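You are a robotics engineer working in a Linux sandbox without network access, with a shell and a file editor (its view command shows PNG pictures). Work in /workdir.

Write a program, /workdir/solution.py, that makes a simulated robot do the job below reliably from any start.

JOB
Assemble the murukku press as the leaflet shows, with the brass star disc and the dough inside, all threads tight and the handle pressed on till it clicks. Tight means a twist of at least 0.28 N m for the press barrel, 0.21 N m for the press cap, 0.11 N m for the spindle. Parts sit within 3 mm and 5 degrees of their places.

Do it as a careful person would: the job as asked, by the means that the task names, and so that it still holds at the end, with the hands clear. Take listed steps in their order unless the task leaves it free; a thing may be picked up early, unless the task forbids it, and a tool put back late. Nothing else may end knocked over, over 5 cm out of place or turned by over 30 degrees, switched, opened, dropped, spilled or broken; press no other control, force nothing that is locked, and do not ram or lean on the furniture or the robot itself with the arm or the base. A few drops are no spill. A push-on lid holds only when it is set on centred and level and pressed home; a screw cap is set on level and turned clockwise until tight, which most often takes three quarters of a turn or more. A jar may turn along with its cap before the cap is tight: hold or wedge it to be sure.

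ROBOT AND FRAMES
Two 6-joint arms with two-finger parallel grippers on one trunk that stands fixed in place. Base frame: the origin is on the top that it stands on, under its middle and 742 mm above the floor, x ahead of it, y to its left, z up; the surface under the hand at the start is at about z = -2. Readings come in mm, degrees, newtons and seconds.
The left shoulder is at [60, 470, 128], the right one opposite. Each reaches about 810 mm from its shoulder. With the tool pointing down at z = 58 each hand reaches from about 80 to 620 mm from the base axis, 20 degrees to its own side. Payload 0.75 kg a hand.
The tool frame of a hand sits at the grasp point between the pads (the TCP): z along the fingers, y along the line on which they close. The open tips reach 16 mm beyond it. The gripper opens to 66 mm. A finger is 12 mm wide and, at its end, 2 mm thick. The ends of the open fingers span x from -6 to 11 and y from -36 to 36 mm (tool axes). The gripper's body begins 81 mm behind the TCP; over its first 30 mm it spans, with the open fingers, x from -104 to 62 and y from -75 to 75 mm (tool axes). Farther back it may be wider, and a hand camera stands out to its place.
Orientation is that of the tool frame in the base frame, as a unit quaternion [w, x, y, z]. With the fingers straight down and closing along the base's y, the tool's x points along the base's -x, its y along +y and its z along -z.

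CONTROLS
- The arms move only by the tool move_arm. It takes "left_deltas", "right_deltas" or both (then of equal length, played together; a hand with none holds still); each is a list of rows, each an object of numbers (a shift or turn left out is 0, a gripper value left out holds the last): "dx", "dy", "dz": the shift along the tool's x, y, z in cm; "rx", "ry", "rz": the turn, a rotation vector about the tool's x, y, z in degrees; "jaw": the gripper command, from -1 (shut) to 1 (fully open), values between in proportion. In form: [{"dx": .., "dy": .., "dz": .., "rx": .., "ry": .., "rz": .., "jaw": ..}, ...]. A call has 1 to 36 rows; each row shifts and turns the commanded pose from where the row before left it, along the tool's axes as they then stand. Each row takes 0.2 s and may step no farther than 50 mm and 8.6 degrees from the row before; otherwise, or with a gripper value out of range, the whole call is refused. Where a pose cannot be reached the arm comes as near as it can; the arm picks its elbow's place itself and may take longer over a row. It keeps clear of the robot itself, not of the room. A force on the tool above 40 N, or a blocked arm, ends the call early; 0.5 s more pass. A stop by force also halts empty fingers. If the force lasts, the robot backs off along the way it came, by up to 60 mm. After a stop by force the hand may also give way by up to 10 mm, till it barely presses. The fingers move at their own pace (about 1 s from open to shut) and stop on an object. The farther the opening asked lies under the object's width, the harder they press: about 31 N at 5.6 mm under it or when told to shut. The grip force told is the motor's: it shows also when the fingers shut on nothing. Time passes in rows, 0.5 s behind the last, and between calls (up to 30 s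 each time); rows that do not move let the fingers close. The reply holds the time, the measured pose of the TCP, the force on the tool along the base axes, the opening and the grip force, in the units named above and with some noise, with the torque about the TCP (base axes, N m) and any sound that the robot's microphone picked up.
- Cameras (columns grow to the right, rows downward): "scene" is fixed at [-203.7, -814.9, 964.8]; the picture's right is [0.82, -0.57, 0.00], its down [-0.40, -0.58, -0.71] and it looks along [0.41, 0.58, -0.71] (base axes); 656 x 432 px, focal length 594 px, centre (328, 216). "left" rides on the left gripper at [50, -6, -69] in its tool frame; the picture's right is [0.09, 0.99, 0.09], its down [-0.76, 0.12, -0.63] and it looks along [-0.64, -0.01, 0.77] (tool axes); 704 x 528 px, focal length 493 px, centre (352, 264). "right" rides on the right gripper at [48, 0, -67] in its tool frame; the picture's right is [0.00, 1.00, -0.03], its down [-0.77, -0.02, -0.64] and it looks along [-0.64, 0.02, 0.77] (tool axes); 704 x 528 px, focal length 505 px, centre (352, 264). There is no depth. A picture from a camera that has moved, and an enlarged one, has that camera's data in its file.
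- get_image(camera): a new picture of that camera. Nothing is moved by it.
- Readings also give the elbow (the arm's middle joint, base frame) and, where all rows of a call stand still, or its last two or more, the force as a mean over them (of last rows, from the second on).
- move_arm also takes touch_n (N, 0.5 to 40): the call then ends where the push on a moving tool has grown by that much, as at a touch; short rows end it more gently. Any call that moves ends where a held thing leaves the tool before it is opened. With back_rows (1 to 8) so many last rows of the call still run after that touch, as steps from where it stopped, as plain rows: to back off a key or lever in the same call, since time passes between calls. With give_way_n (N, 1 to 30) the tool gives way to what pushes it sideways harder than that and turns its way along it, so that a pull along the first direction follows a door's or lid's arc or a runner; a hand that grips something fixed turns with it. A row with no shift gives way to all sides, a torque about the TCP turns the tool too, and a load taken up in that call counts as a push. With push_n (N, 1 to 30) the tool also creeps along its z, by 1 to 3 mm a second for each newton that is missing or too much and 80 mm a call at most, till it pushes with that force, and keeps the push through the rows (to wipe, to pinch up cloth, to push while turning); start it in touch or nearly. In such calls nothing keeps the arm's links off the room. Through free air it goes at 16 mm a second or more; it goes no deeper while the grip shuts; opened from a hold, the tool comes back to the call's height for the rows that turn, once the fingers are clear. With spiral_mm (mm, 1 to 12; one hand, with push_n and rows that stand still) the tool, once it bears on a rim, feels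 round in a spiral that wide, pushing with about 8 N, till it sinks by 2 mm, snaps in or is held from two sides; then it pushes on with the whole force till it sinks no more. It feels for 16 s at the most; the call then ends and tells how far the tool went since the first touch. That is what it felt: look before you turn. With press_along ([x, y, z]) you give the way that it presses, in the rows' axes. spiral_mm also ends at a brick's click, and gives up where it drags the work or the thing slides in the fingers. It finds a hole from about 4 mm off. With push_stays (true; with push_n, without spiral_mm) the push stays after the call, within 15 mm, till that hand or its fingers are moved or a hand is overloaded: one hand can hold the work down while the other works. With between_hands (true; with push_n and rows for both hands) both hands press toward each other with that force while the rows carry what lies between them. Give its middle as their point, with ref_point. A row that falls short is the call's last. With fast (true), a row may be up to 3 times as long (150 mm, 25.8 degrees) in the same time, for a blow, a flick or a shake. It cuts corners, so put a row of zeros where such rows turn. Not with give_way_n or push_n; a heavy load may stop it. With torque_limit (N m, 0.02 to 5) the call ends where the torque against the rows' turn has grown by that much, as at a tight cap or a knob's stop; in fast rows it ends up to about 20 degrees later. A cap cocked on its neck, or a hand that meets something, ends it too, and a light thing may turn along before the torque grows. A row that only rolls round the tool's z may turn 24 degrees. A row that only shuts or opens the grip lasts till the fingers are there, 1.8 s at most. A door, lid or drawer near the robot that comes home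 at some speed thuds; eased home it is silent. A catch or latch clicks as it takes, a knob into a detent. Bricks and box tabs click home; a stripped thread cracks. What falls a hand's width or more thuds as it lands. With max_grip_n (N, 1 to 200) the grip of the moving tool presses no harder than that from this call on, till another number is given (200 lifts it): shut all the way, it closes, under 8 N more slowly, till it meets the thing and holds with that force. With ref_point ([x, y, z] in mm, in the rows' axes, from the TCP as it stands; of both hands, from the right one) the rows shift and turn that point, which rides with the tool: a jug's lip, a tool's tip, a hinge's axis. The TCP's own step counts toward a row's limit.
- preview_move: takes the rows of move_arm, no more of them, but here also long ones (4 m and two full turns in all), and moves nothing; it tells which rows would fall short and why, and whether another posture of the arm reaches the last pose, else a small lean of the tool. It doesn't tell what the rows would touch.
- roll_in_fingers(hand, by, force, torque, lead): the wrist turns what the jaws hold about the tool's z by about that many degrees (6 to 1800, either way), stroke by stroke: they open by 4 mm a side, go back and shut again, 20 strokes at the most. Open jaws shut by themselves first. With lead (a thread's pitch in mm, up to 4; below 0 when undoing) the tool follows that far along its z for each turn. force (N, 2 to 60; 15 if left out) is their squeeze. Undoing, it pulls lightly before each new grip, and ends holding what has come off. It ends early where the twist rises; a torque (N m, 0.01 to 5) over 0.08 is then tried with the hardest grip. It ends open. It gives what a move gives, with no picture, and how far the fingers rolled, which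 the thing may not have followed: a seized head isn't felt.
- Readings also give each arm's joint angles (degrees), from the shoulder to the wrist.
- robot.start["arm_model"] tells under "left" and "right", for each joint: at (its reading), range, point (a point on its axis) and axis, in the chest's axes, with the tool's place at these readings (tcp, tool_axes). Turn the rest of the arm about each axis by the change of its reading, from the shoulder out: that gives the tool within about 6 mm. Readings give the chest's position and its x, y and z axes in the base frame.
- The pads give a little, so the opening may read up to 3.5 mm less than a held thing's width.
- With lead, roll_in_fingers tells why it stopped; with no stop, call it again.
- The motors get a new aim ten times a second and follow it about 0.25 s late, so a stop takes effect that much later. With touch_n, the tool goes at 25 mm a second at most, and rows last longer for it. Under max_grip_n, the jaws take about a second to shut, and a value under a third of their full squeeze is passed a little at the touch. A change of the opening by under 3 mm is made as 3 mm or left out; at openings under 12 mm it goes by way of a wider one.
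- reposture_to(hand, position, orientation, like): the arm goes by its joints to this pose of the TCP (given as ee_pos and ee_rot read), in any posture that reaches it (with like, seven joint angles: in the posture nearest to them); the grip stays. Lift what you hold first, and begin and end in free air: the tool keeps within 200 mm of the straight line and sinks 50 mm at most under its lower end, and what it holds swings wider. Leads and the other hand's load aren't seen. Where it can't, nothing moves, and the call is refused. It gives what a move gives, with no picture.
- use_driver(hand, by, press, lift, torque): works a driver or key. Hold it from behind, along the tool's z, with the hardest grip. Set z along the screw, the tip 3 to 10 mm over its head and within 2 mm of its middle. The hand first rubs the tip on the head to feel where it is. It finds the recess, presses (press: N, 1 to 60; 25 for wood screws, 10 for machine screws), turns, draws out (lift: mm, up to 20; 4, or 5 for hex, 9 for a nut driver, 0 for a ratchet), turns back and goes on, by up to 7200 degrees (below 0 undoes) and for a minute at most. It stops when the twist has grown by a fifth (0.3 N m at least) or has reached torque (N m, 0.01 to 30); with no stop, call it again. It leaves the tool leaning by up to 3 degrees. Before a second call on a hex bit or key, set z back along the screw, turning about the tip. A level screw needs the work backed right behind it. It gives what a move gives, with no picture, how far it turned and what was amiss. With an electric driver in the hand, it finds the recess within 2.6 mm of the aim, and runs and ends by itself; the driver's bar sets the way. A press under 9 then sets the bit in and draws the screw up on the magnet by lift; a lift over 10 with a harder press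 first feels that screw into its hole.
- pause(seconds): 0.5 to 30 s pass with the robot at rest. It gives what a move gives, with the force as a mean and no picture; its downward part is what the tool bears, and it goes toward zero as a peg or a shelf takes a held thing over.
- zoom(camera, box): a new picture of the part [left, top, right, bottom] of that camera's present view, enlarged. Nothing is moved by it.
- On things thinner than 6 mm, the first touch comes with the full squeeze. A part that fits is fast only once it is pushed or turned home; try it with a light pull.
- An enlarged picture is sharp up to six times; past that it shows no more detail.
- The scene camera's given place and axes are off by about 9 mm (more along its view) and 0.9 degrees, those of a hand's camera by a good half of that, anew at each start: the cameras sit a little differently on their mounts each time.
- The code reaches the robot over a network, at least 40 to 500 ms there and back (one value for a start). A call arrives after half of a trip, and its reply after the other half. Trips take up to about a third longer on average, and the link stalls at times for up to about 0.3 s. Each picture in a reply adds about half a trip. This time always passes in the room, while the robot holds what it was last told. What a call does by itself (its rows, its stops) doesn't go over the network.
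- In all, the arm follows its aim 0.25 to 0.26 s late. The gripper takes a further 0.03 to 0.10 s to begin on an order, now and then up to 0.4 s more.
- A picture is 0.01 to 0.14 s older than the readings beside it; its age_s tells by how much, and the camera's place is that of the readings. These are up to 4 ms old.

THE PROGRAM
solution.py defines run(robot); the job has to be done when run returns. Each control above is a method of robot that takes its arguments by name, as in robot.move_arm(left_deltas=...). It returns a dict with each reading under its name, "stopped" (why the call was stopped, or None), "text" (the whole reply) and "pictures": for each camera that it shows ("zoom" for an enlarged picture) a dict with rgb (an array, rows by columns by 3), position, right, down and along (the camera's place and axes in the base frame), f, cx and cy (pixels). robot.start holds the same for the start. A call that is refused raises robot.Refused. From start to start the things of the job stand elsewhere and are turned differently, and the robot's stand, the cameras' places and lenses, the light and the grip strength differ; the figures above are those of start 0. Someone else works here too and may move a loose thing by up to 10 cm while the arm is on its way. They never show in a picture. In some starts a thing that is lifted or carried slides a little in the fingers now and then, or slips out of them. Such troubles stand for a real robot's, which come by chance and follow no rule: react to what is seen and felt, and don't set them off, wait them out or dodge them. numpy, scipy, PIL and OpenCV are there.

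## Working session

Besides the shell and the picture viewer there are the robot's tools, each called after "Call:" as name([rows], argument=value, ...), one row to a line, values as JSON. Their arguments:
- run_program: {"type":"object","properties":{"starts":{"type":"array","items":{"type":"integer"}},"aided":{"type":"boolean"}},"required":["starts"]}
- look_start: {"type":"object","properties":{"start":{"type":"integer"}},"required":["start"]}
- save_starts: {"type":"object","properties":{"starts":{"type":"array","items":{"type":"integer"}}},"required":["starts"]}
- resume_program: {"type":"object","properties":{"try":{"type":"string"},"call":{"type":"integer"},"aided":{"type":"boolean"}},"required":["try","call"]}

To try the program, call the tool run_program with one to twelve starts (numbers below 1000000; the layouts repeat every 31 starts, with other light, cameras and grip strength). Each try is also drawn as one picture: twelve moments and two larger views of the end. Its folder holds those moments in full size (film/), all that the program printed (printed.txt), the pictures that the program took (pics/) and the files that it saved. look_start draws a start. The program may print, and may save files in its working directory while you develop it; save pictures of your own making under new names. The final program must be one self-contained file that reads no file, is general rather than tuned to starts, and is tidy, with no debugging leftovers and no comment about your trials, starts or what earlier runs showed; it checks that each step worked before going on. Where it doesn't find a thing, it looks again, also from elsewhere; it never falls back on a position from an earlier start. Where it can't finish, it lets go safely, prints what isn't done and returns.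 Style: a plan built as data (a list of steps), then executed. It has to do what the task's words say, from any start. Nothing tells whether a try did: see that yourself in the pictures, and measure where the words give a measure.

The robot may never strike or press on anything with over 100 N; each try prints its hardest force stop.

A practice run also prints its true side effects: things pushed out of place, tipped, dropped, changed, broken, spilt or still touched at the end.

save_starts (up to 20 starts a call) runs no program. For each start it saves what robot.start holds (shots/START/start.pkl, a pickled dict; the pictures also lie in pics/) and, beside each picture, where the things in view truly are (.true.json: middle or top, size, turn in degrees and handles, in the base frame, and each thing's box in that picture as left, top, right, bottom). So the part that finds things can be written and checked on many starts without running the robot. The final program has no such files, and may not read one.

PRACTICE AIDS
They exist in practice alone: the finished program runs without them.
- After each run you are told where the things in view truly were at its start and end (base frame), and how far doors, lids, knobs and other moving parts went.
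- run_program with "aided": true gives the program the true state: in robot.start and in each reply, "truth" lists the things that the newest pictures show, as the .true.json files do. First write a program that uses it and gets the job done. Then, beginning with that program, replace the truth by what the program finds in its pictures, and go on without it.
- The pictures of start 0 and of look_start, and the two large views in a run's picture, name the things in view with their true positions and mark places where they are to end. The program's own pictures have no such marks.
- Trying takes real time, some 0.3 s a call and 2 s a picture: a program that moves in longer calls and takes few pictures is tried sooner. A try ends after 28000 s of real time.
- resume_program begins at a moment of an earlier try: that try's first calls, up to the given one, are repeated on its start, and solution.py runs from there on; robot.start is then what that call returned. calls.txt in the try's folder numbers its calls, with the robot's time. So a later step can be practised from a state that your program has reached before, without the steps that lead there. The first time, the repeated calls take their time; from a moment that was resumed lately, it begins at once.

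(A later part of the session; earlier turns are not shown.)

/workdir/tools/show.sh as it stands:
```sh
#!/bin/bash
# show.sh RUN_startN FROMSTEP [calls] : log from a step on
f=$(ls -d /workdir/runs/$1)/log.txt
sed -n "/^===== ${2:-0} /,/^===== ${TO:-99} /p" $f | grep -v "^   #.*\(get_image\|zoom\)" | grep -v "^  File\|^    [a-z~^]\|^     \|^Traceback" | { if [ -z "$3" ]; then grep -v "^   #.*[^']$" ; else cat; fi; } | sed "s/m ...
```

```bash
cd /workdir && W=190 tools/show.sh 074_start134 5 | grep -v "settled" | head -90
```

```text
===== 5 put the dough into the barrel
 seen tripod:0.85/0.7 barrel:0.97/0.9 | cost 351.1 s .950 table -.9 new [] 1.6s
 seen dough:0.89/1.0 | cost 351.4 s .950 table -1.0 new [] .6s
SABOTAGE dough 3 [353.84 275.88 42.67] lies [377.0, 345.0, 31.0] 0
!! put the dough into the barrel: sabotage
 seen dough:0.79/1.0 | cost 354.0 s .950 table -1.0 new ['dough'] 11.2s
 seen dough:0.75/1.0 | cost 354.3 s .950 table -1.0 new ['dough'] 2.1s
 MOVED murukku press leaflet [573.0, 61.0, 131.0] [587.0, 70.0, 131.0] 0
!! put the dough into the barrel: the dough has been moved
 MOVED murukku press leaflet [587.0, 70.0, 131.0] [589.0, 42.0, 131.0] 0
 seen dough:0.79/1.0 | cost 355.1 s .950 table -1.0 new ['dough'] 2.6s
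 seen dough:0.78/1.0 | cost 403.9 s .950 table -1.0 new [] 1.8s
 MOVED murukku press leaflet [589.0, 42.0, 131.0] [571.0, 67.0, 134.0] 1
!! put the dough into the barrel: the dough has been moved
 MOVED murukku press leaflet [572.0, 67.0, 134.0] [571.0, 41.0, 131.0] 0
 seen dough:0.73/0.9 | cost 403.5 s .950 table -1.0 new ['dough'] 2.6s
 seen | cost 403.5 s .950 table -1.0 new [] 10.8s
 MISSED dough 431
== checkpoint miss 431 real 1147 s
 seen dough:0.84/1.0 | cost 404.4 s .950 table -1.0 new ['dough'] 3.0s
 seen dough:0.71/1.0 | cost 404.2 s .950 table -1.0 new ['dough'] 2.3s
 seen | cost 404.2 s .950 table -1.0 new [] 11.4s
 MISSED dough 440
 seen dough:0.83/1.0 | cost 405.6 s .950 table -1.0 new ['dough'] 2.5s
 MOVED murukku press leaflet [571.0, 41.0, 131.0] [575.0, 35.0, 131.0] 0
!! put the dough into the barrel: the dough has been moved
 MOVED murukku press leaflet [576.0, 35.0, 131.0] [572.0, 40.0, 131.0] 0
 seen | cost 405.6 s .950 table -1.0 new [] 10.2s
 MISSED dough 449
 seen | cost 405.6 s .950 table -1.0 new [] 10.5s
 MISSED dough 452
 seen dough:0.83/1.0 | cost 429.0 s .950 table -1.0 new [] 1.7s
!! put the dough into the barrel: the dough has been moved
 seen dough:0.71/0.9 | cost 429.8 s .950 table -1.0 new ['dough'] 2.6s
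 seen dough:0.71/1.0 | cost 429.9 s .950 table -1.0 new ['dough'] 12.1s
 MOVED murukku press leaflet [572.0, 37.0, 131.0] [621.0, 3.0, 133.0] 1
!! put the dough into the barrel: the dough has been moved
 MOVED murukku press leaflet [621.0, 2.0, 133.0] [584.0, 25.0, 131.0] 0
 seen dough:0.77/0.9 | cost 430.8 s .950 table -1.0 new ['dough'] 2.3s
 seen dough:0.74/1.0 | cost 431.4 s .950 table -1.0 new ['dough'] 2.6s
 MOVED murukku press leaflet [584.0, 25.0, 131.0] [589.0, -11.0, 131.0] 0
!! put the dough into the barrel: the dough has been moved
 seen dough:0.75/0.9 | cost 431.3 s .950 table -1.0 new ['dough'] 2.0s
 seen | cost 431.3 s .950 table -1.0 new [] 10.8s
 MISSED dough 483
 seen dough:0.80/1.0 | cost 432.2 s .950 table -1.0 new ['dough'] 2.9s
 seen dough:0.79/1.0 | cost 432.1 s .950 table -1.0 new ['dough'] 11.2s
 seen dough:0.79/1.0 | cost 436.3 s .950 table -1.0 new [] 1.8s
!! put the dough into the barrel: the dough has been moved
!! Not done: put the dough into the barrel
GIVE UP
 MOVED murukku press leaflet [590.0, -14.0, 132.0] [599.0, -15.0, 138.0] 3
```

```bash
cd /workdir && cat src/g_rig.py
```

```text
# ------------------------------------------------ looking, carrying, grasping

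# Views for the left hand, mirrored for the right: TCP, heading, lean ahead, lean aside.
SURVEY = [((270, 270, 230), 0, -15, 0), ((350, 330, 240), 0, -15, 0), ((300, 380, 200), 0, -15, 0),
          ((340, 340, 200), -45, 0, 0), ((320, 390, 200), -90, 0, 0), ((340, 380, 200), -135, -15, 0),
          ((300, 300, 200), -135, -15, 0), ((255, 250, 200), -130, -15, 0), ((340, 240, 190), -130, 0, -15),
          ((300, 130, 170), -95, 8, 15), ((230, 90, 200), -40, -10, -15), ((290, 240, 170), -10, 12, 20),
          ((250, 200, 200), 100, -15, 0), ((310, 170, 200), 80, 0, 0)]
PARKED = ((280, 330, 210), -40)
CLEARANCE, BERTH = 15.0, 24.0       # kept above and beside the things on the way
TRAY_HEIGHT = 25.0
FARTHEST_VIEW = 380.0               # the leaflet stands behind the trays
NEAR = 270.0                        # parts as near as this to the camera are measured in passing
LANDMARKS = (CAP, BARREL, TRIPOD)   # the parts by which the press is best recognised
ASLANT = 50.0                       # the lean of a grip that can stand a lying part up
LEG_GRIP = Grip(42.0, 9.5, 22, [leg + 180 for leg in LEGS], behind=57.0, lean=35)
HOLDER = [radius * toward(a) + 33 * UP for radius in (8, 18) for a in range(0, 360, 30)]


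def easiest(poses, cost):
    best = min(poses, key=cost)
    if cost(best) == np.inf:
        raise Failure(f"{np.round(best[:3, 3])} is out of reach")
    return best


class Rig:
    """The two arms and what they know."""

    def __init__(self, robot):
        self.left, self.right = self.arms = [Arm(robot, "left"), Arm(robot, "right")]
        self.world = World(self.arms)
        self.room = None
        self.site = np.zeros(3)
        self.working = self.right
        self.failed_grasps = []

    def mirrored(self, arm, at, heading, ahead=0, aside=0):
        side = 1 if arm is self.left else -1
        return pointing_down(np.multiply(at, (1, side, 1)), side * heading) @ pose(turn=(side * aside, -ahead, 0))

    def employ(self, arm):
        """Let this arm work next, with the other one out of its way."""
        if self.working not in (None, arm):
            self.travel(self.working, self.mirrored(self.working, *PARKED))
        self.working = arm
        return arm

    def travel(self, arm, target):
        """Go to target, or as near above it as is clear, rising and leaning no more than the way requires."""
        headroom = self.world.headroom(BERTH, floor=self.world.table + TRAY_HEIGHT)
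        cloud, droop = arm.cloud, arm.load.grip.aside / 2 if arm.load else 0

        def lowest_clear(T):
            return T[2, 3] + CLEARANCE + droop - headroom(apply(T, cloud))

        poses = [arm.tool] + arm.line_to(arm.eased(target), 25)
        heights = np.array([lowest_clear(arm.eased(at_height(T, lowest_clear(T)))) for T in poses])
        for end in (0, -1):
            heights[end] = max(heights[end], poses[end][2, 3])
        heights = np.minimum(np.maximum.accumulate(heights), np.maximum.accumulate(heights[::-1])[::-1])
        path = poses[:1]
        for T, height in zip(poses[1:] + poses[-1:], np.r_[np.maximum(heights[:-1], heights[1:]), heights[-1]]):
            climb = np.linspace(path[-1][2, 3], height, int(np.ceil(abs(height - path[-1][2, 3]) / 12 - 0.2)) + 1)
            path += [at_height(path[-1], z) for z in climb[1:]] + [at_height(T, height)]
        arm.follow([arm.eased(T) for T in path[1:]])

    def vantage(self, arm, part, T):
        """A pose near T and no lower, from which the camera sees the part past fingers and load."""
        placed, scale = self.world.current[part].pose, self.world.scale
        frame = arm.adopt(copy(arm.first_picture), arm.q)
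        hidden = self.world.hider(frame, part)
        if arm.load:
            frame.block(apply(arm.tool, arm.load.cloud))

        def merit(view):
            frame.camera = view @ arm.camera_mount
            points = part.outline(apply(inverse(placed), frame.eye) / scale, True)[0] * scale
            in_view = frame.shows(frame.project(apply(placed, points * (1.1, 1.1, 1))))
            exposed = ~hidden(apply(placed, points))
            detour = np.linalg.norm(view[:3, 3] - T[:3, 3]) + 0.3 * flat_distance(view[:3, 3], arm.tool[:3, 3])
            return np.mean(in_view & exposed) / max(0.6, exposed.mean()) - detour / 600

        best = -np.inf, T
        for turn in (0, -65, 65):
            turned = nudged(T, (0, 0, 0, 0, 0, turn))
            ahead, aside = toward(heading_of(turned)), toward(heading_of(turned) + 90)
            for x, y, z in product(range(-20, 121, 20), range(-150, 151, 25), (0, 35, 70)):
                view = arm.eased(pose(y * aside - x * ahead + z * UP) @ turned)
                if (score := merit(view)) > best[0] and self.may_go(arm, view):
                    best = score, view
            if best[0] > 0.5 or not arm.load:
                break
        return best[1]

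    @staticmethod
    def may_go(arm, T):
        return flat_distance(T[:3, 3], (0, 0)) > MAST_BERTH - 10 and arm.reaches(T)

    def find(self, arm, part, T):
        """Look at the part from near T, and round about if it is not there; returns where it is."""
        world = self.world
        self.travel(arm, self.vantage(arm, part, T))
        if part in world.observe(arm.look(), [part], NEAR):
            return world.current[part].at
        return self.search(arm, part, world.current[part].at)

    def search(self, arm, part, centre):
        """Look round a point for the part, or for the press that it belongs to; returns where it is."""
        world = self.world
        press = world.mounted if part in world.mounted else {}
        landmark = next((other for other in LANDMARKS if other in press and other is not part), None)
        tops = [world.top_of(other)[2] + FINGERTIP[2] + CLEARANCE + 10 for other in press]
        out, height = arm.outward(centre), max(arm.tool[2, 3], world.table + 170, *tops)
        self.travel(arm, at_height(arm.tool, height))
        places = [centre] + [centre + 110 * toward(out + a) for a in (90, -90, 180, 0)]
        for place, turn in product(places, (0, 70, -70)):
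            view = arm.eased(at_height(pointing_down(place - 110 * toward(out + turn), out + turn), height))
            if self.may_go(arm, view) and view[0, 3] < FARTHEST_VIEW and tilt_of(view) > 155:
                self.travel(arm, view)
                seen = world.observe(arm.look(), [part, landmark], NEAR)
                if part in seen:
                    return world.current[part].at
                if landmark in seen and flat_distance(world.current[landmark].at, centre) > 12:
                    return world.current[landmark].at
        raise Missing(f"the {part.name} is not to be seen")

    def awkwardness(self, arm, part):
        """A cost of tool poses at the part; it is low for untried ones with level jaws, room and little effort."""
        world, cloud = self.world, arm.cloud
        headrooms = {berth: world.headroom(berth, but=part) for berth in np.arange(CELL, BERTH + 1, CELL)}
        clearance = world.headroom(CELL, but=part, floor=world.table)

        def cost(T):
            hand = apply(T, cloud)
            overlap = 0 if part in world.mounted else max(0, -clearance(hand), 3 * (8 - mast_gap(hand)))
            cramp = CELL * sum(room(hand) < berth for berth, room in headrooms.items())
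            tried = sum((T[:3, 0] @ failed[:3, 0]) ** 8 for failed in self.failed_grasps)
            return arm.effort(T) + cramp + 3 * overlap + 150 * abs(T[2, 1]) - 8 * T[2, 0] + 30 * tried
        return cost

    def grasp_pose(self, arm, part, grip):
        """A toppled part is taken aslant from its top's side, so that it can be stood up, or failing that anyhow."""
        seen, cost = self.world.current[part], self.awkwardness(arm, part)
        grips = map(grip.aslant, (ASLANT, -ASLANT, -65, 90, -90, 125, -125)) if seen.toppled else [grip]
        poses = [T for option in grips for T in option.tool_poses(seen.pose, self.world.scale)]
        return easiest(poses, lambda T: cost(T) + 90 * (T[:3, 2] @ seen.pose[:3, 2] > -0.1))

    def hover(self, arm, part, T):
        """Go above T, and make sure that the part is still there."""
        self.travel(arm, T)
        if self.world.misses(arm.look(), part):
            if part in self.world.mounted:
                self.world.expect_press(self.world.current[part].at)
            raise Failure(f"the {part.name} has been moved")

    def reach_round(self, arm, part, grasp, within):
        """Bring the open fingers down round a part."""
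        self.hover(arm, part, grasp)
        arm.settle(at_height(grasp, arm.tool[2, 3]), within=(1.5, 3.0, 1.2))
        arm.move(raised(grasp, 2), 6)
        arm.settle(grasp, within=within)
        if arm.tool[2, 3] > grasp[2, 3] + 4:
            raise Failure(f"the fingers do not get round the {part.name}")

    def close_on(self, arm, part, grip):
        if grip.force < 10:
            arm.set_opening(self.world.scale * grip.width - 2.5, grip.force)
        arm.set_opening(0, grip.force)
        if not grip.fits(arm.opening, self.world.scale):
            raise Failure(f"the fingers have missed the {part.name}")

    def arm_for(self, part, grip):
        """The nearest arm that can take the part to the press; the left one gets there only leaning."""
        arms = self.arms if grip.lean else [self.right]
        return min(arms, key=lambda arm: flat_distance(arm.shoulder, self.world.current[part].at))

    def locate(self, part, grip):
        """Look at the part from above until it is where it was last seen; returns the arm that can take it."""
        world = self.world
        if part in world.mounted:
            world.current[part].slack = ASKEW
        for _ in range(4):
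            believed, top = world.current[part], world.top_of(part)
            arm, at = self.employ(self.arm_for(part, grip)), believed.at
            arm.set_opening(grip.opening(world.scale))
            standing = believed.sightings and not believed.toppled
            T = self.grasp_pose(arm, part, grip) if standing else pointing_down(top, arm.outward(top))
            if flat_distance(self.find(arm, part, at_height(T, top[2] + FINGERTIP[2] + CLEARANCE + 10)), at) < 6:
                break
        return arm

    def hemmed_in(self, arm, part, grip):
        """Whether there is no room for the hand round a loose part."""
        hand = apply(self.grasp_pose(arm, part, grip), arm.cloud)
        return part not in self.world.mounted and self.world.headroom(CELL, but=part)(hand) < -20

    def take(self, arm, part, grip):
        """Grasp a part that has been located, and lift it."""
        world, placement = self.world, self.world.current[part]
        grasp = self.grasp_pose(arm, part, grip)
        self.failed_grasps.append(grasp)
        self.reach_round(arm, part, grasp, (0.7, min(1.2, part.height / 3), 0.6))
        if grip.sink:
            arm.dip(FINGERTIP, arm.tool[2, 3] - grasp[2, 3] + grip.sink, 0)
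        self.close_on(arm, part, grip)
        self.failed_grasps.clear()
        world.forget(part)
        arm.load = Load(part, grip, world.scale, inverse(arm.tool) @ placement.pose)
        arm.move(raised(arm.tool, 25), 12)

    def pick(self, part, grip):
        """Take the part, if need be after making room and standing it up; returns the arm that holds it."""
        for _ in range(5):
            arm = self.locate(part, grip)
            if self.hemmed_in(arm, part, grip):
                self.slide_press(refuge(self.world, self.room, part))
            elif self.world.current[part].toppled:
                self.take(arm, part, grip.aslant(ASLANT))
                self.put_aside(arm)
            else:
                self.take(arm, part, grip)
                return arm
        raise Failure(f"the {part.name} does not come to stand free")

    def turn_over(self, part, grip):
        """Lay the part down, and take its foot for its top from then on."""
        arm = self.pick(part, replace(grip.aslant(45), level=0.42 * part.height))
        arm.load.pose = arm.load.pose @ pose(arm.load.scale * part.height * UP, (180, 0, 0))
        self.put_aside(arm)

    def release(self, arm, grip):
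        """Open the fingers; if they jam in a bore, open them higher up."""
        opening = grip.opening(self.world.scale)
        if arm.load:
            placed = arm.tool @ arm.load.pose
            self.world.expect(arm.load.part, placed, placed[2, 3] - self.world.table, LOOSE)
            arm.load = None
        for _ in range(4):
            arm.set_opening(opening)
            if arm.opening > opening - 3:
                break
            arm.set_opening(arm.opening - 3, grip.force)
            arm.lift(4)
        arm.relax()

    def clears_table(self, arm, T):
        return tilt_of(T) > MOST_LEVEL and apply(T, hand_cloud(arm.opening))[:, 2].min() > self.world.table - 5

    def put_down(self, arm, placed):
        """Set the load down at this pose; one that could topple is measured and levelled first."""
        load = arm.load
        self.travel(arm, placed @ inverse(load.pose))
        if load.part.lying:
            arm.look()
        T = placed @ inverse(load.pose)
        if not self.clears_table(arm, T):
            raise Failure(f"the {load.part.name} has swung in the fingers")
        arm.move(raised(T, 7 if load.part.lying else 3), 6)
        if load.part.lying:
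            arm.settle(T, load.foot, (3.0, 2.0, 1.0), above=5.0)
        arm.dip(load.foot, arm.tool[2, 3] - T[2, 3], 0)
        self.release(arm, load.grip)

    def put_aside(self, arm):
        """Put the load on a bare part of the table: upright if the grip allows, else lying handy for a better one."""
        load, place, part = arm.load, spare_place(self.world, self.room, self.site, arm), arm.load.part
        held, regrip = spun(-bearing(load.pose[2, :3])) @ inverse(load.pose), np.eye(4)
        if part.lying and not self.clears_table(arm, pose(place) @ held):
            regrip = inverse(held) @ load.grip.aslant(ASLANT).tool_poses(np.eye(4), load.scale)[0]
            held = pose(load.scale * np.array([-part.height / 2, 0, part.lying[0]]), (0, part.lying[1], 0)) @ held
        poses, cost = [pose(place, (0, 0, a)) @ held for a in range(0, 360, 15)], self.awkwardness(arm, part)
        self.put_down(arm, easiest(poses, lambda T: cost(T) + min(200, cost(T @ regrip))) @ load.pose)

    def recover(self):
        """After a failure: stop pressing, and note a load that has slipped out."""
        arm, world = self.working, self.world
        arm.relax()
        load = arm.load
        if load and not load.grip.fits(arm.opening, world.scale):
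            arm.load = None
            world.expect_dropped(load.part, apply(arm.tool, load.foot))

    def inspect(self, part, height, axis, turns=(0,)):
        """Look at a part that should now top the press at this height; returns how much higher it is."""
        world = self.world
        world.mounted[part] = height
        world.expect_press(axis)
        for turn in turns:
            self.look_at_press(self.right, part, turn)
        return world.current[part].at[2] - world.table - world.scale * height

    def look_at_press(self, arm, part, turn=0):
        """Look at a part of the press, and follow the press if someone has moved it."""
        world = self.world
        self.employ(arm)
        for _ in range(3):
            top = max((world.top_of(other) for other in world.mounted), key=lambda point: point[2]) + CLEARANCE * UP
            believed, heading = world.current[part].at, arm.outward(top) + turn
            T = arm.load.tool_for(top, heading) if arm.load else pointing_down(top + (FINGERTIP[2] + 10) * UP, heading)
            found = self.find(arm, part, T)
            if flat_distance(found, believed) < 12:
                return
            world.expect_press(found)
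        raise Failure("the press does not stay in its place")

    def press_stands_at(self, place):
        return flat_distance(self.world.current[TRIPOD].at, place) < 20

    def slide_press(self, place):
        """Unless the press stands at this place, slide it there by a leg."""
        world = self.world
        for _ in range(4):
            if self.press_stands_at(place):
                return
            if self.working.load:
                self.put_aside(self.working)
            arm = self.employ(self.right)
            arm.set_opening(FULL_OPENING)
            stand = world.current[TRIPOD].at
            out = arm.outward(stand)
            found = self.find(arm, TRIPOD, pointing_down(stand - 110 * toward(out) + 130 * UP, out))
            if flat_distance(found, stand) < 12:
                grasps = LEG_GRIP.tool_poses(world.current[TRIPOD].pose, world.scale)
                grasp = min(grasps, key=lambda T: abs(wrapped(heading_of(T) - 100)))
                arm.set_opening(LEG_GRIP.opening(world.scale))
                self.reach_round(arm, TRIPOD, grasp, (1.5, 1.5, 1.5))
                self.close_on(arm, TRIPOD, LEG_GRIP)
                start = arm.tool
                with suppress(Stopped):
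                    arm.move(pose((place - found) * (1, 1, 0)) @ start, 5, touching=True)
                found = found + (arm.tool - start)[:3, 3]
                self.release(arm, LEG_GRIP)
            world.expect_press(found)
            self.look_at_press(arm, list(world.mounted)[-1])
        raise Failure("the press does not slide to where it should")
```

```bash
cd /workdir && cat src/e_world.py
```

```text
# --------------------------------------------------------------------- world

PICTURE_SLACK = np.array([0.3, 0.3, 0.3, 0.06, 0.06, 0.06])     # what the arm's model leaves unexplained
SIGHTING_SLACK = np.array([0.2, 0.3, 0.3, 0.003])               # model errors: height, tilts, size
LAID_OUT, SEATED, LOOSE, ASKEW = (0.5, 0.1), (0.8, 0.3), (4, 4), (15, 20)   # slack of a part's height and lean
MOVED_COST = 50.0
SIGHT = 420.0       # farther from the camera, a part cannot be told from clutter
CELL = 4.0


@dataclass(eq=False)
class Placement:
    """A part during a time in which it stays put."""
    part: Part
    pose: np.ndarray
    rest: float             # expected height above the table
    slack: tuple            # how far its height and its lean may be from that
    sightings: list = field(default_factory=list)

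    @property
    def at(self):
        return self.pose[:3, 3]

    @property
    def yaw(self):
        return bearing(self.pose[:3, 0])

    @property
    def toppled(self):
        return bool(self.part.lying) and tilt_of(self.pose) > TOPPLED

    @property
    def upward(self):
        """The direction on the part that should point up."""
        axis = self.pose[:3, 2]
        return apply(pose(turn=self.part.lying[1] * unit(np.cross(axis, UP))), axis) if self.toppled else axis


class World:
    """Estimates the parts' poses, their scale, the table's height and the arms' errors together."""

    def __init__(self, arms):
        self.arms = arms
        self.table, self.scale = -4.0, 1.0
        self.placements = []
        self.current = {}
        self.mounted = {}                   # the parts of the press, and their heights at scale 1
        self.fixtures = np.zeros((0, 3))    # points on other things that stand in the way
        self.cost = 0.0

    def expect(self, part, T, rest, slack):
        """Begin a new placement of the part."""
        self.current[part] = Placement(part, T, rest, slack)
        self.placements = [p for p in self.placements if p.sightings or p in self.current.values()]
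        self.placements.append(self.current[part])
        return self.current[part]

    def expect_press(self, axis):
        """The press has been handled, and stands near this point now."""
        for part, height in self.mounted.items():
            rest, topmost = self.scale * height, part is list(self.mounted)[-1]
            placed = pose((*axis[:2], self.table + rest), (0, 0, self.current[part].yaw))
            self.expect(part, placed, rest, LOOSE if topmost else SEATED)

    def forget(self, part):
        self.mounted.pop(part, None)
        self.current.pop(part, None)

    def expect_dropped(self, part, point):
        """The part has fallen to the table from this point."""
        self.forget(part)
        self.expect(part, pose((*point[:2], self.table)), 0.0, ASKEW)

    def slack_once_moved(self, part):
        if part not in self.current:
            return LAID_OUT
        return max(self.current[part].slack, SEATED if part in self.mounted else LOOSE)

    def top_of(self, part):
        return apply(self.current[part].pose, self.scale * part.height * UP)

    def headroom(self, berth, but=None, floor=-1000.0):
        """A function that tells how far some points are above the floor and all things within berth."""
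        def cells(points):
            return tuple(np.clip(np.round(points[:, :2] / CELL) + 200, 0, 399).astype(int).T)

        things = np.concatenate([self.fixtures] + [
            apply(placement.pose @ spun(turn), self.scale * part.cloud)
            for part, placement in self.current.items() if part is not but
            for turn in ((0, 40, 80) if part is TRIPOD and not placement.sightings else (0,))])
        tops = np.full((400, 400), floor)
        np.maximum.at(tops, cells(things), things[:, 2])
        tops = cv2.dilate(tops, cv2.getStructuringElement(cv2.MORPH_ELLIPSE, [2 * round(berth / CELL) + 1] * 2))
        return lambda points: np.min(points[:, 2] - tops[cells(points)])

    def hider(self, picture, part):
        """A test for the points that the other parts hide in the picture."""
        def hidden(points):
            covered = np.zeros(len(points), bool)
            for other in self.current.values():
                if other.part is not part:
                    into = np.diag([1 / self.scale] * 3 + [1]) @ inverse(other.pose)
                    covered |= other.part.hides(apply(into, points), apply(into, picture.eye))
            return covered
        return hidden

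    def best_sighting(self, picture, part, places, expected=False):
        """The part's best sighting at one of these poses, or None; one that is expected may be mostly hidden."""
        hidden, best = self.hider(picture, part), None
        for place in places:
            for farther in (0, -0.04, 0.04, -0.08, 0.08):
                start = pose(farther * (place[:3, 3] + part.height * UP - picture.eye)) @ place
                fits = [fit_part(picture, part, start, self.scale, (10, 10, 10, 2, 2, 10), hidden, within)
                        for within in ((4, 1) if expected and not farther else (4,))]
                fit = max(fits, key=lambda fit: fit.quality if fit else 0)
                in_view = fit.in_view / (max(0.5, fit.exposed) if expected else 1) if fit else 0
                enough = 0.35 if expected and fit and fit.quality > SURE_FIT else 0.55
                if in_view > enough and (best is None or fit.quality > best.quality):
                    best = fit
                if in_view < 0.45 or not 0.45 < fit.quality < SURE_FIT:
                    break
            if expected and best and best.quality > SURE_FIT:
                break
        return best if best and best.quality > GOOD_FIT - part.faint else None

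    def spot(self, picture, part, guess, expected):
        """The part's sighting near guess, or None; one that is expected may be in shade, higher, lower or tilted."""
        hidden, shape, guesses = self.hider(picture, part), part, [guess]
        if expected:
            shape = part if part.colour == "steel" else replace(part, colour="any")
            guesses += [raised(guess, height) for height in (5, -5, 10)]
            guesses += [nudged(guess, np.r_[0, 0, 0, 11 * toward(a)]) for a in range(0, 360, 60)]
        places = (place for T in guesses for place in likely_places(picture, shape, T, self.scale, 30, 1, hidden))
        return self.best_sighting(picture, part, places, expected)

    def glimpses(self, picture, part):
        """Sightings of the part anywhere in the picture: standing, lying or, after a fall, leaning on something."""
        known, hidden = self.current.get(part), self.hider(picture, part)
        stances = [(known.rest if known and not known.toppled else part.rest, 0)]
        if known and part.lying and part not in self.mounted:
            stances.append((self.scale * part.lying[0] + 2, part.lying[1]))
        for rest, tilt in stances:
            guess = pose((300, 0, self.table + rest), (0, tilt, 0))
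            places = likely_places(picture, part, guess, self.scale, 510, 6, hidden)
            yield rest, self.best_sighting(picture, part, places)
            for place in places[:3]:
                if known and known.slack == ASKEW and flat_distance(place[:3, 3], known.at) < 200:
                    leaning = self.spot(picture, part, raised(place, 4), expected=True)
                    if leaning and leaning.quality > SURE_FIT - part.faint:
                        yield rest, leaning

    def discover(self, picture, part):
        """A full sighting of the part anywhere apart from the others, which begins a new placement; or None."""
        others = [other.at for other in self.current.values() if other.part is not part]
        for rest, sighting in self.glimpses(picture, part):
            if sighting and min(sighting.in_view, sighting.quality) > 0.7:
                at = sighting.pose[:3, 3]
                apart = tilt_of(sighting.pose) > TOPPLED or all(np.linalg.norm(at - other) > 25 for other in others)
                if apart and np.linalg.norm(at - picture.eye) < SIGHT:
                    self.expect(part, sighting.pose, rest, self.slack_once_moved(part))
                    return sighting
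        return None

    def track(self, picture, part, top):
        """Where the part's top has been nudged to from where it last was, if enough of the part shows."""
        placed = pose(top - self.top_of(part)) @ self.current[part].pose
        fit = fit_outline(picture, lambda eye: part.outline(eye, True), placed, self.scale,
                          (2, 2, 0.1, 0.05, 0.05, 0.05), (12, 8, 5, 3, 2.5), self.hider(picture, part))
        plain = fit is not None and len(fit.points) > 30 and fit.quality > 0.7 - part.faint / 2
        return top + (fit.pose - placed)[:3, 3] * (1, 1, 0) if plain else top

    def between_fingers(self, picture, part, guess):
        """Where an upright part stands between the open fingers, within a few mm of guess."""
        fit = fit_part(picture, part, guess, self.scale, (3, 3, 1.5, 0.05, 0.05, 5))
        if not fit or fit.quality < 0.6:
            raise Failure(f"the {part.name} no longer stands between the fingers")
        return fit.pose[:3, 3]

    def misses(self, picture, part):
        """Whether the picture shows the part's place without the part."""
        fit = fit_outline(picture, lambda eye: part.outline(eye, True), self.current[part].pose, self.scale,
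                          (2, 2, 2, 1, 1, 1), (12, 8, 5, 3.5), self.hider(picture, part))
        return fit is not None and len(fit.points) > 30 and fit.quality < 0.45

    def observe(self, picture, wanted, within=np.inf):
        """Find the wanted parts anywhere, and known ones within a distance near their places; returns those seen."""
        sightings = {}
        for part in PARTS:
            known = self.current.get(part)
            if known and (any(sighting.picture is picture for sighting in known.sightings)
                          or part not in wanted and np.linalg.norm(self.top_of(part) - picture.eye) > within):
                continue
            sighting = known and self.spot(picture, part, known.pose, part in wanted)
            if not sighting and part in wanted:
                sighting = self.discover(picture, part)
            if sighting:
                sightings[part] = sighting
        picture.shed()
        self.record(sightings)
        return sightings

    def record(self, sightings):
        """Take in one picture's sightings; one that contradicts the rest marks a moved part."""
        for part, sighting in sightings.items():
            self.current[part].sightings.append(sighting)
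        allowed, suspects = self.cost + MOVED_COST + 10 * len(sightings), list(sightings)
        while suspects and self.adjust() > allowed:
            part = min(suspects, key=self.cost_without_newest)
            suspects.remove(part)
            old = self.current[part]
            new = self.expect(part, sightings[part].pose, old.rest, self.slack_once_moved(part))
            new.sightings.append(old.sightings.pop())
            if not suspects:
                self.adjust()

    def cost_without_newest(self, part):
        sightings = self.current[part].sightings
        newest = sightings.pop()
        cost = self.adjust()
        sightings.append(newest)
        return cost

    def adjust(self):
        """Bundle adjustment over all sightings; returns the remaining cost."""
        pictures = list(dict.fromkeys(s.picture for p in self.placements for s in p.sightings))
        slots, size = {}, 2
        for owner in [*self.arms, *self.placements, *pictures]:
            width = len(ERROR_SPREAD) if isinstance(owner, Arm) else 6
            slots[owner] = np.arange(size, size + width)
            size += width
        for _ in range(8):
            normal, pull, cost = np.zeros((size, size)), np.zeros(size), 0.0
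            for columns, jacobian, miss in self.conditions(slots, pictures):
                normal[np.ix_(columns, columns)] += jacobian.T @ jacobian
                pull[columns] += jacobian.T @ miss
                cost += miss @ miss
            step = np.linalg.solve(normal + 1e-4 * np.eye(size), pull)
            self.table += step[0]
            self.scale += step[1]
            for arm in self.arms:
                arm.errors = arm.errors + step[slots[arm]]
            for placement in self.placements:
                placement.pose = nudged(placement.pose, step[slots[placement]])
            for picture in pictures:
                picture.slack = picture.slack + step[slots[picture]]
            self.cost = cost - step @ pull
            if step @ pull < 0.5:
                break
        for picture in pictures:
            picture.camera = nudged(picture.arm.camera_at(picture.q)[0], picture.slack)
        return self.cost

    def conditions(self, slots, pictures):
        """Weighted linear conditions (columns, jacobian, miss) on a step of all unknowns."""
        def prior(columns, miss, spread):
            return columns, np.diag(1 / np.asarray(spread, float)), np.asarray(miss) / spread

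        yield prior([0, 1], [-4 - self.table, 1 - self.scale], (6, 0.06))
        for arm in self.arms:
            yield prior(slots[arm], -arm.errors, ERROR_SPREAD)
        camera_steps = {}
        for picture in pictures:
            camera, camera_steps[picture] = picture.arm.camera_at(picture.q)
            picture.camera = nudged(camera, picture.slack)
            yield prior(slots[picture], -picture.slack, PICTURE_SLACK)
        for placement in self.placements:
            own = slots[placement]
            height, lean = placement.slack
            lean = max(lean, 1.0) if placement.part is SPINDLE else lean
            yield prior(own[3:], np.cross(placement.upward, UP) / RAD, (lean, lean, 30))
            gap = self.table + placement.rest - placement.at[2]
            yield [0, own[2]], np.array([[-1.0, 1.0]]) / height, np.array([gap]) / height
            for sighting in placement.sightings:
                picture = sighting.picture
                by_part, by_camera, by_scale, miss = self.edge_conditions(placement, sighting)
                yield (np.r_[own, slots[picture], slots[picture.arm], 1],
                       np.c_[by_part, by_camera, by_camera @ camera_steps[picture], by_scale], miss)

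    def edge_conditions(self, placement, sighting):
        """A sighting's edges boiled down to seven conditions, allowing for model errors."""
        picture, root = sighting.picture, np.sqrt(sighting.weights)[:, None]
        points = self.facing_like(placement, sighting)
        miss = ((sighting.uv - picture.project(points)) * sighting.normals).sum(1) * root[:, 0]
        rate = picture.edge_gradient(points, sighting.normals) * root

        def about(origin):
            return np.c_[rate, np.cross(points - origin, rate) * RAD, ((points - origin) * rate).sum(1)]

        by_part, by_camera, central = about(placement.at), -about(picture.eye), about(points.mean(0))
        basis = np.linalg.qr(central)[0].T
        errors = basis @ central[:, [2, 3, 4, 6]] * SIGHTING_SLACK
        whiten = np.linalg.solve(np.linalg.cholesky(np.eye(7) + errors @ errors.T), basis)
        return whiten @ by_part[:, :6], whiten @ by_camera[:, :6], whiten @ by_part[:, 6] / self.scale, whiten @ miss

    def facing_like(self, placement, sighting):
        """The sighting's points on the placed part, turned by its symmetry to face as they did."""
        turn = bearing(placement.pose[:3, :3].T @ sighting.pose[:3, 0])
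        if placement.part.period:
            turn -= wrapped(turn, placement.part.period)
        return apply(placement.pose @ spun(turn), self.scale * sighting.points)
```

```bash
cd /workdir && cat tools/pic.py | head -40; ls runs/074_start134/pics | tail -60 | tr '\n' ' '; grep -n "get_image" runs/074_start134/calls.txt | tail -40 | cut -c1-100
```

```text
import re,glob,sys,os
sys.path.insert(0,'/workdir/tools')
def pic(run,n):
    d=f'/workdir/runs/{run}/'
    calls=[int(m) for m in re.findall(r'#(\d+) (?:get_image|zoom)',open(d+'log.txt').read())]
    fs=sorted([f for f in glob.glob(d+'pics/*.png')],key=lambda f:int(os.path.basename(f).split('_')[0]))
    return fs[len(fs)-len(calls)+calls.index(n)]
if __name__=='__main__':
    from montage import montage
    from PIL import Image
    import numpy as np
    cols,scale,crop=int(sys.argv[1]),float(sys.argv[2]),eval(sys.argv[3])
    items=[a.split(':') for a in sys.argv[4:]]
    L=[(r,int(n)) for r,ns in items for n in ns.split(',')]
    ims=[np.array(Image.open(pic(r,n)).convert('RGB').crop(crop) if crop else Image.open(pic(r,n)).convert('RGB')) for r,n in L]
    montage(ims,'/workdir/tmp/m.png',cols,scale,[f'{r} #{n}' for r,n in L])
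450_scene.json 450_scene.png 454_left.json 454_left.png 457_left.json 457_left.png 459_left.json 459_left.png 463_left.json 463_left.png 467_left.json 467_left.png 469_left.json 469_left.png 473_left.json 473_left.png 476_left.json 476_left.png 479_left.json 479_left.png 483_left.json 483_left.png 486_left.json 486_left.png 489_left.json 489_left.png 491_left.json 491_left.png 495_left.json 495_left.png 499_left.json 499_left.png 501_left.json 501_left.png 503_left.json 503_left.png 507_left.json 507_left.png 510_left.json 510_left.png 513_left.json 513_left.png 519_left.json 519_left.png 522_left.json 522_left.png 524_left.json 524_left.png 528_left.json 528_left.png 531_left.json 531_left.png 534_left.json 534_left.png 538_left.json 538_left.png 541_left.json 541_left.png 543_left.json 543_left.png 307:307 665.1 s get_image
309:309 670.8 s get_image
312:312 679.6 s get_image
337:337 705.3 s get_image
357:357 727.3 s get_image
376:376 748.3 s get_image
386:386 766.8 s get_image
389:389 779.0 s get_image
392:392 789.7 s get_image
394:394 792.5 s get_image
406:406 809.6 s get_image
410:410 815.8 s get_image
413:413 831.9 s get_image
415:415 840.4 s get_image
419:419 848.7 s get_image
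422:422 855.5 s get_image
424:424 863.9 s get_image
428:428 871.4 s get_image
431:431 877.6 s get_image
434:434 894.6 s get_image
437:437 904.1 s get_image
440:440 909.8 s get_image
443:443 928.0 s get_image
445:445 937.3 s get_image
449:449 944.3 s get_image
452:452 960.2 s get_image
454:454 973.4 s get_image
456:456 982.2 s get_image
460:460 989.6 s get_image
463:463 995.6 s get_image
465:465 1013.2 s get_image
471:471 1022.1 s get_image
474:474 1027.9 s get_image
476:476 1036.1 s get_image
480:480 1042.7 s get_image
483:483 1048.5 s get_image
486:486 1065.6 s get_image
489:489 1075.7 s get_image
492:492 1090.7 s get_image
494:494 1099.0 s get_image
```

View /workdir/runs/074_start134/film.png

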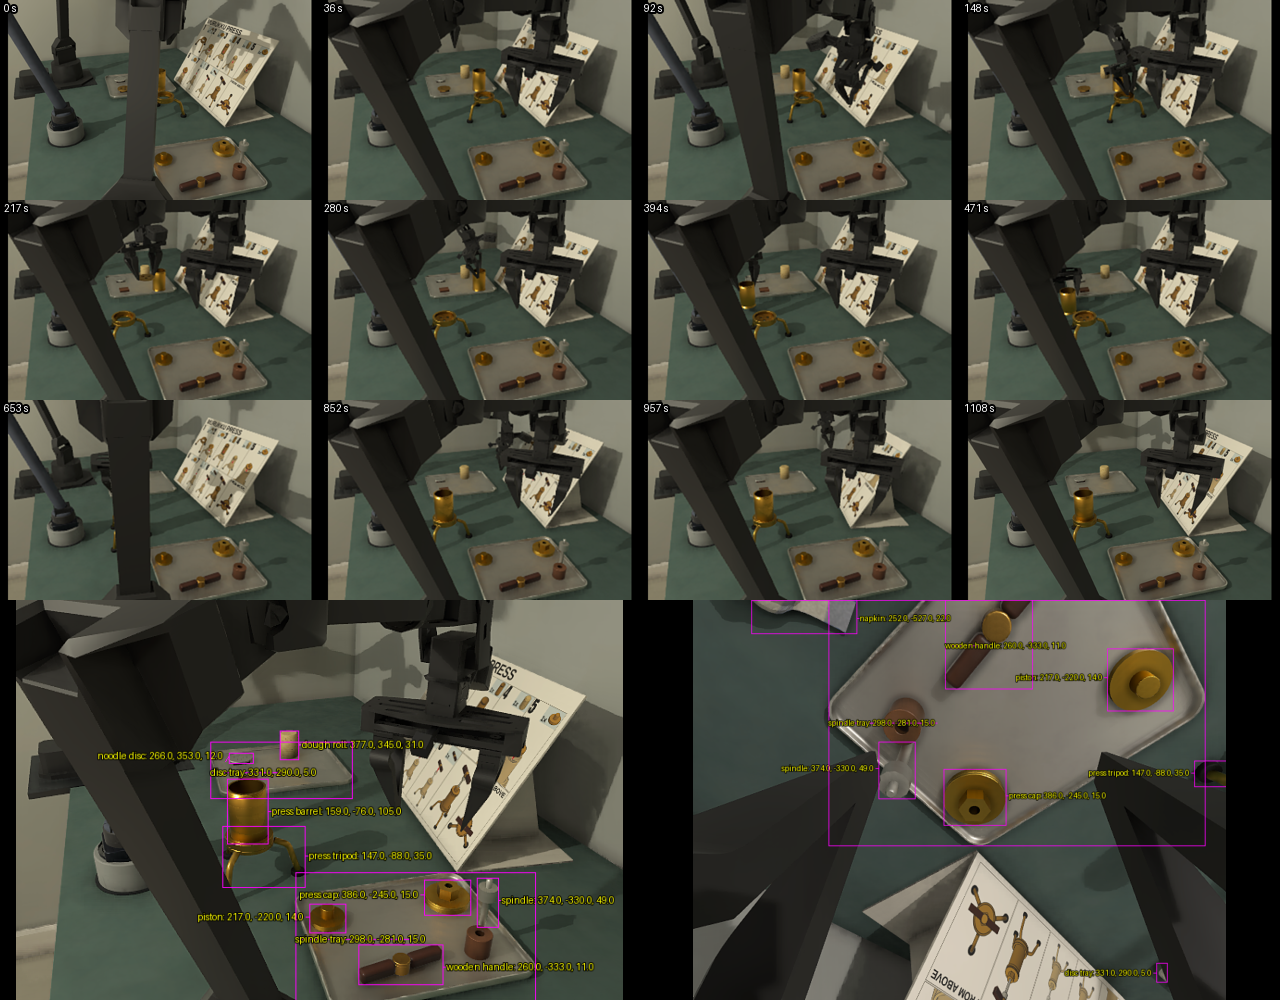

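```bash
cd /workdir && python tools/pic.py 3 0.6 None 074_start134:413,415,419,422,424,434 && grep -n "dough" runs/074_start134/log.txt | sed -n 1,200p | grep -v "seen" | tail -50 | cut -c1-170 | head -30
```

```text
119:  dough 7 [382.99 349.46   3.64] tilt 0.0 [0.99 0.46 0.64]
590:===== 5 put the dough into the barrel
615:SABOTAGE dough 3 [353.84 275.88  42.67] lies [377.0, 345.0, 31.0] 0
616:!! put the dough into the barrel: sabotage
629:!! put the dough into the barrel: the dough has been moved
643:!! put the dough into the barrel: the dough has been moved
654:  MISSED dough 431
668:  MISSED dough 440
676:!! put the dough into the barrel: the dough has been moved
683:  MISSED dough 449
688:  MISSED dough 452
694:!! put the dough into the barrel: the dough has been moved
707:!! put the dough into the barrel: the dough has been moved
723:!! put the dough into the barrel: the dough has been moved
733:  MISSED dough 483
748:!! put the dough into the barrel: the dough has been moved
750:!! Not done: put the dough into the barrel
```

View /workdir/tmp/m.png

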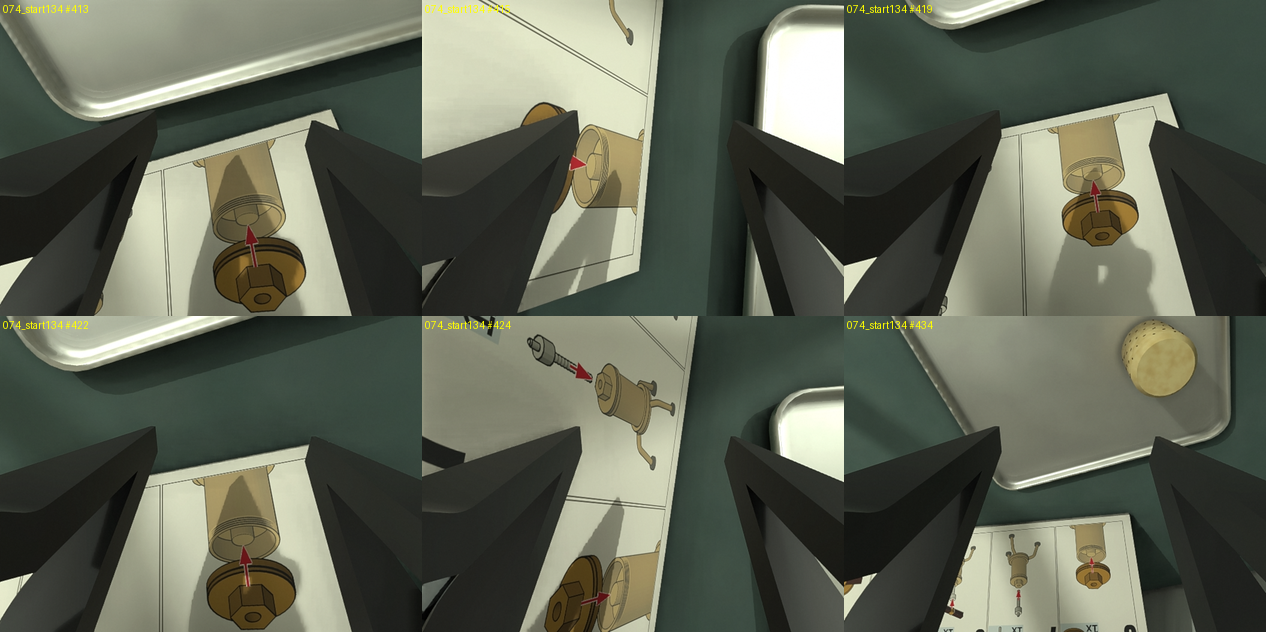

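```bash
cd /workdir && sed -n 612,632p runs/074_start134/log.txt | cut -c1-220; grep -n "SURE_FIT\|GOOD_FIT\|faint" src/[a-d]_*.py; cat tools/leantest.py
```

```text
   #404 t808 repost {'hand': 'left'} p[348.6, 281.6, 97.2] F[0.0, -0.4, 4.2] M[-0.02, -0.14, -0.02] o50.8 g0.1  
   #405 t810 move_a {'left_deltas': 2, 'max_grip_n': 200.0} p[348.6, 281.6, 97.2] F[0.2, 0.1, 4.6] M[-0.12, -0.22, -0.03] o0.0 g24.8  
   #406 get_image {'camera': 'scene'} 
SABOTAGE dough 3 [353.84 275.88  42.67] lies [377.0, 345.0, 31.0] 0
!! put the dough into the barrel: sabotage
   #407 t811 move_a {'left_deltas': 2} p[348.7, 281.7, 97.2] F[4.1, -0.3, 1.8] M[0.08, 0.25, 0.07] o0.0 g24.4  
   #408 t813 move_a {'left_deltas': 2, 'max_grip_n': 200.0} p[348.6, 281.4, 97.2] F[2.6, -1.1, 1.5] M[0.1, 0.25, 0.02] o52.6 g0.1  
   #409 t816 move_a {'left_deltas': 8} p[350.4, 275.6, 93.5] F[-11.3, 6.7, -1.4] M[-0.09, -0.34, 0.0] o52.6 g0.1  
   #410 get_image {'camera': 'left'} 
  seen dough:0.79/1.0 | cost 354.0 s 0.950 table -1.0 new ['dough'] slack [ 0. -0. -0.  0.  0.  0.] 11.2s
   #411 t828 move_a {'left_deltas': 2, 'max_grip_n': 200.0} p[350.4, 275.5, 93.5] F[-11.2, 5.2, -2.0] M[-0.06, -0.32, -0.01] o52.6 g0.2  
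   #412 t832 move_a {'left_deltas': 12} p[465.1, 237.7, 58.6] F[-15.9, 7.8, 0.5] M[-0.23, -0.26, 0.01] o52.6 g0.1  
   #413 get_image {'camera': 'left'} 
  seen dough:0.75/1.0 | cost 354.3 s 0.950 table -1.0 new ['dough'] slack [ 0.  0.  0.  0. -0.  0.] 2.1s
  MOVED murukku press leaflet [573.0, 61.0, 131.0] [587.0, 70.0, 131.0] 0
   #414 t840 move_a {'left_deltas': 22} p[515.7, 244.8, 71.9] F[8.7, -1.7, 1.7] M[0.06, 0.18, -0.3] o52.6 g0.0  
   #415 get_image {'camera': 'left'} 
!! put the dough into the barrel: the dough has been moved
   #416 t841 move_a {'left_deltas': 2} p[515.1, 245.0, 70.9] F[-0.7, -0.2, -1.0] M[0.15, -0.11, 0.09] o52.6 g0.0  
   #417 t842 move_a {'left_deltas': 2, 'max_grip_n': 200.0} p[515.1, 245.0, 70.9] F[-0.1, -0.9, -1.4] M[0.13, -0.13, 0.1] o52.6 g0.2  
  MOVED murukku press leaflet [587.0, 70.0, 131.0] [589.0, 42.0, 131.0] 0
src/b_shapes.py:151:    faint: float = 0.0  # share of its edges that may show double, or fade into a steel tray
src/b_shapes.py:184:    120, 36.0, 76.5, 0.0, "brass", (32.5, 76.5), faint=0.1)
src/b_shapes.py:194:    0, 21.5, 58.0, 4.0, "dough", (12.0, 57.5), lying=(21.5, 90), faint=0.06)
src/b_shapes.py:205:    0, 12.0, 98.0, 4.0, "steel", (8.0, 85.2), lying=(4.85, 84.3), faint=0.12)
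src/c_vision.py:10:GOOD_FIT, SURE_FIT = 0.76, 0.85  # share of a part's edges that a picture has to show
src/d_arm.py:438:            if best and best.quality > SURE_FIT:
src/d_arm.py:441:        load.doubtful = not best or best.quality < 0.68 - load.part.faint / 2
exec(open('/workdir/tools/ck.py').read())
import time,copy as cp
for run,ck,true in (('073_start131','ck_0127_miss*',(366,150,48,12)),('073_start134','ck_0157_miss*',(319,191,35,100)),('073_start136','ck_0133_miss*',(353,236,51,14))):
    rig=load(run+'/'+ck); W=rig.world; n0=int(ck[3:7]); known=W.current[BARREL]
    ns=[int(n) for n in re.findall(r'MISSED barrel (\d+)',open(f'/workdir/runs/{run}/log.txt').read()) if int(n)>=n0][:int(sys.argv[1])]
    for n in ns:
        p=replay(rig,run,n); W.current[BARREL]=known; t=time.time()
        s=W.discover(p,BARREL); uv=p.project(np.array(true[:3],float))
        print(run[-3:],n,'vis',int(p.shows(uv[None])[0]),'%.1fs'%(time.time()-t),('q %.2f v %.2f'%(s.quality,s.in_view),(apply(s.pose,W.scale*42.6*UP)-true[:3]).round(0),round(tilt_of(s.pose))) if s else None)
```

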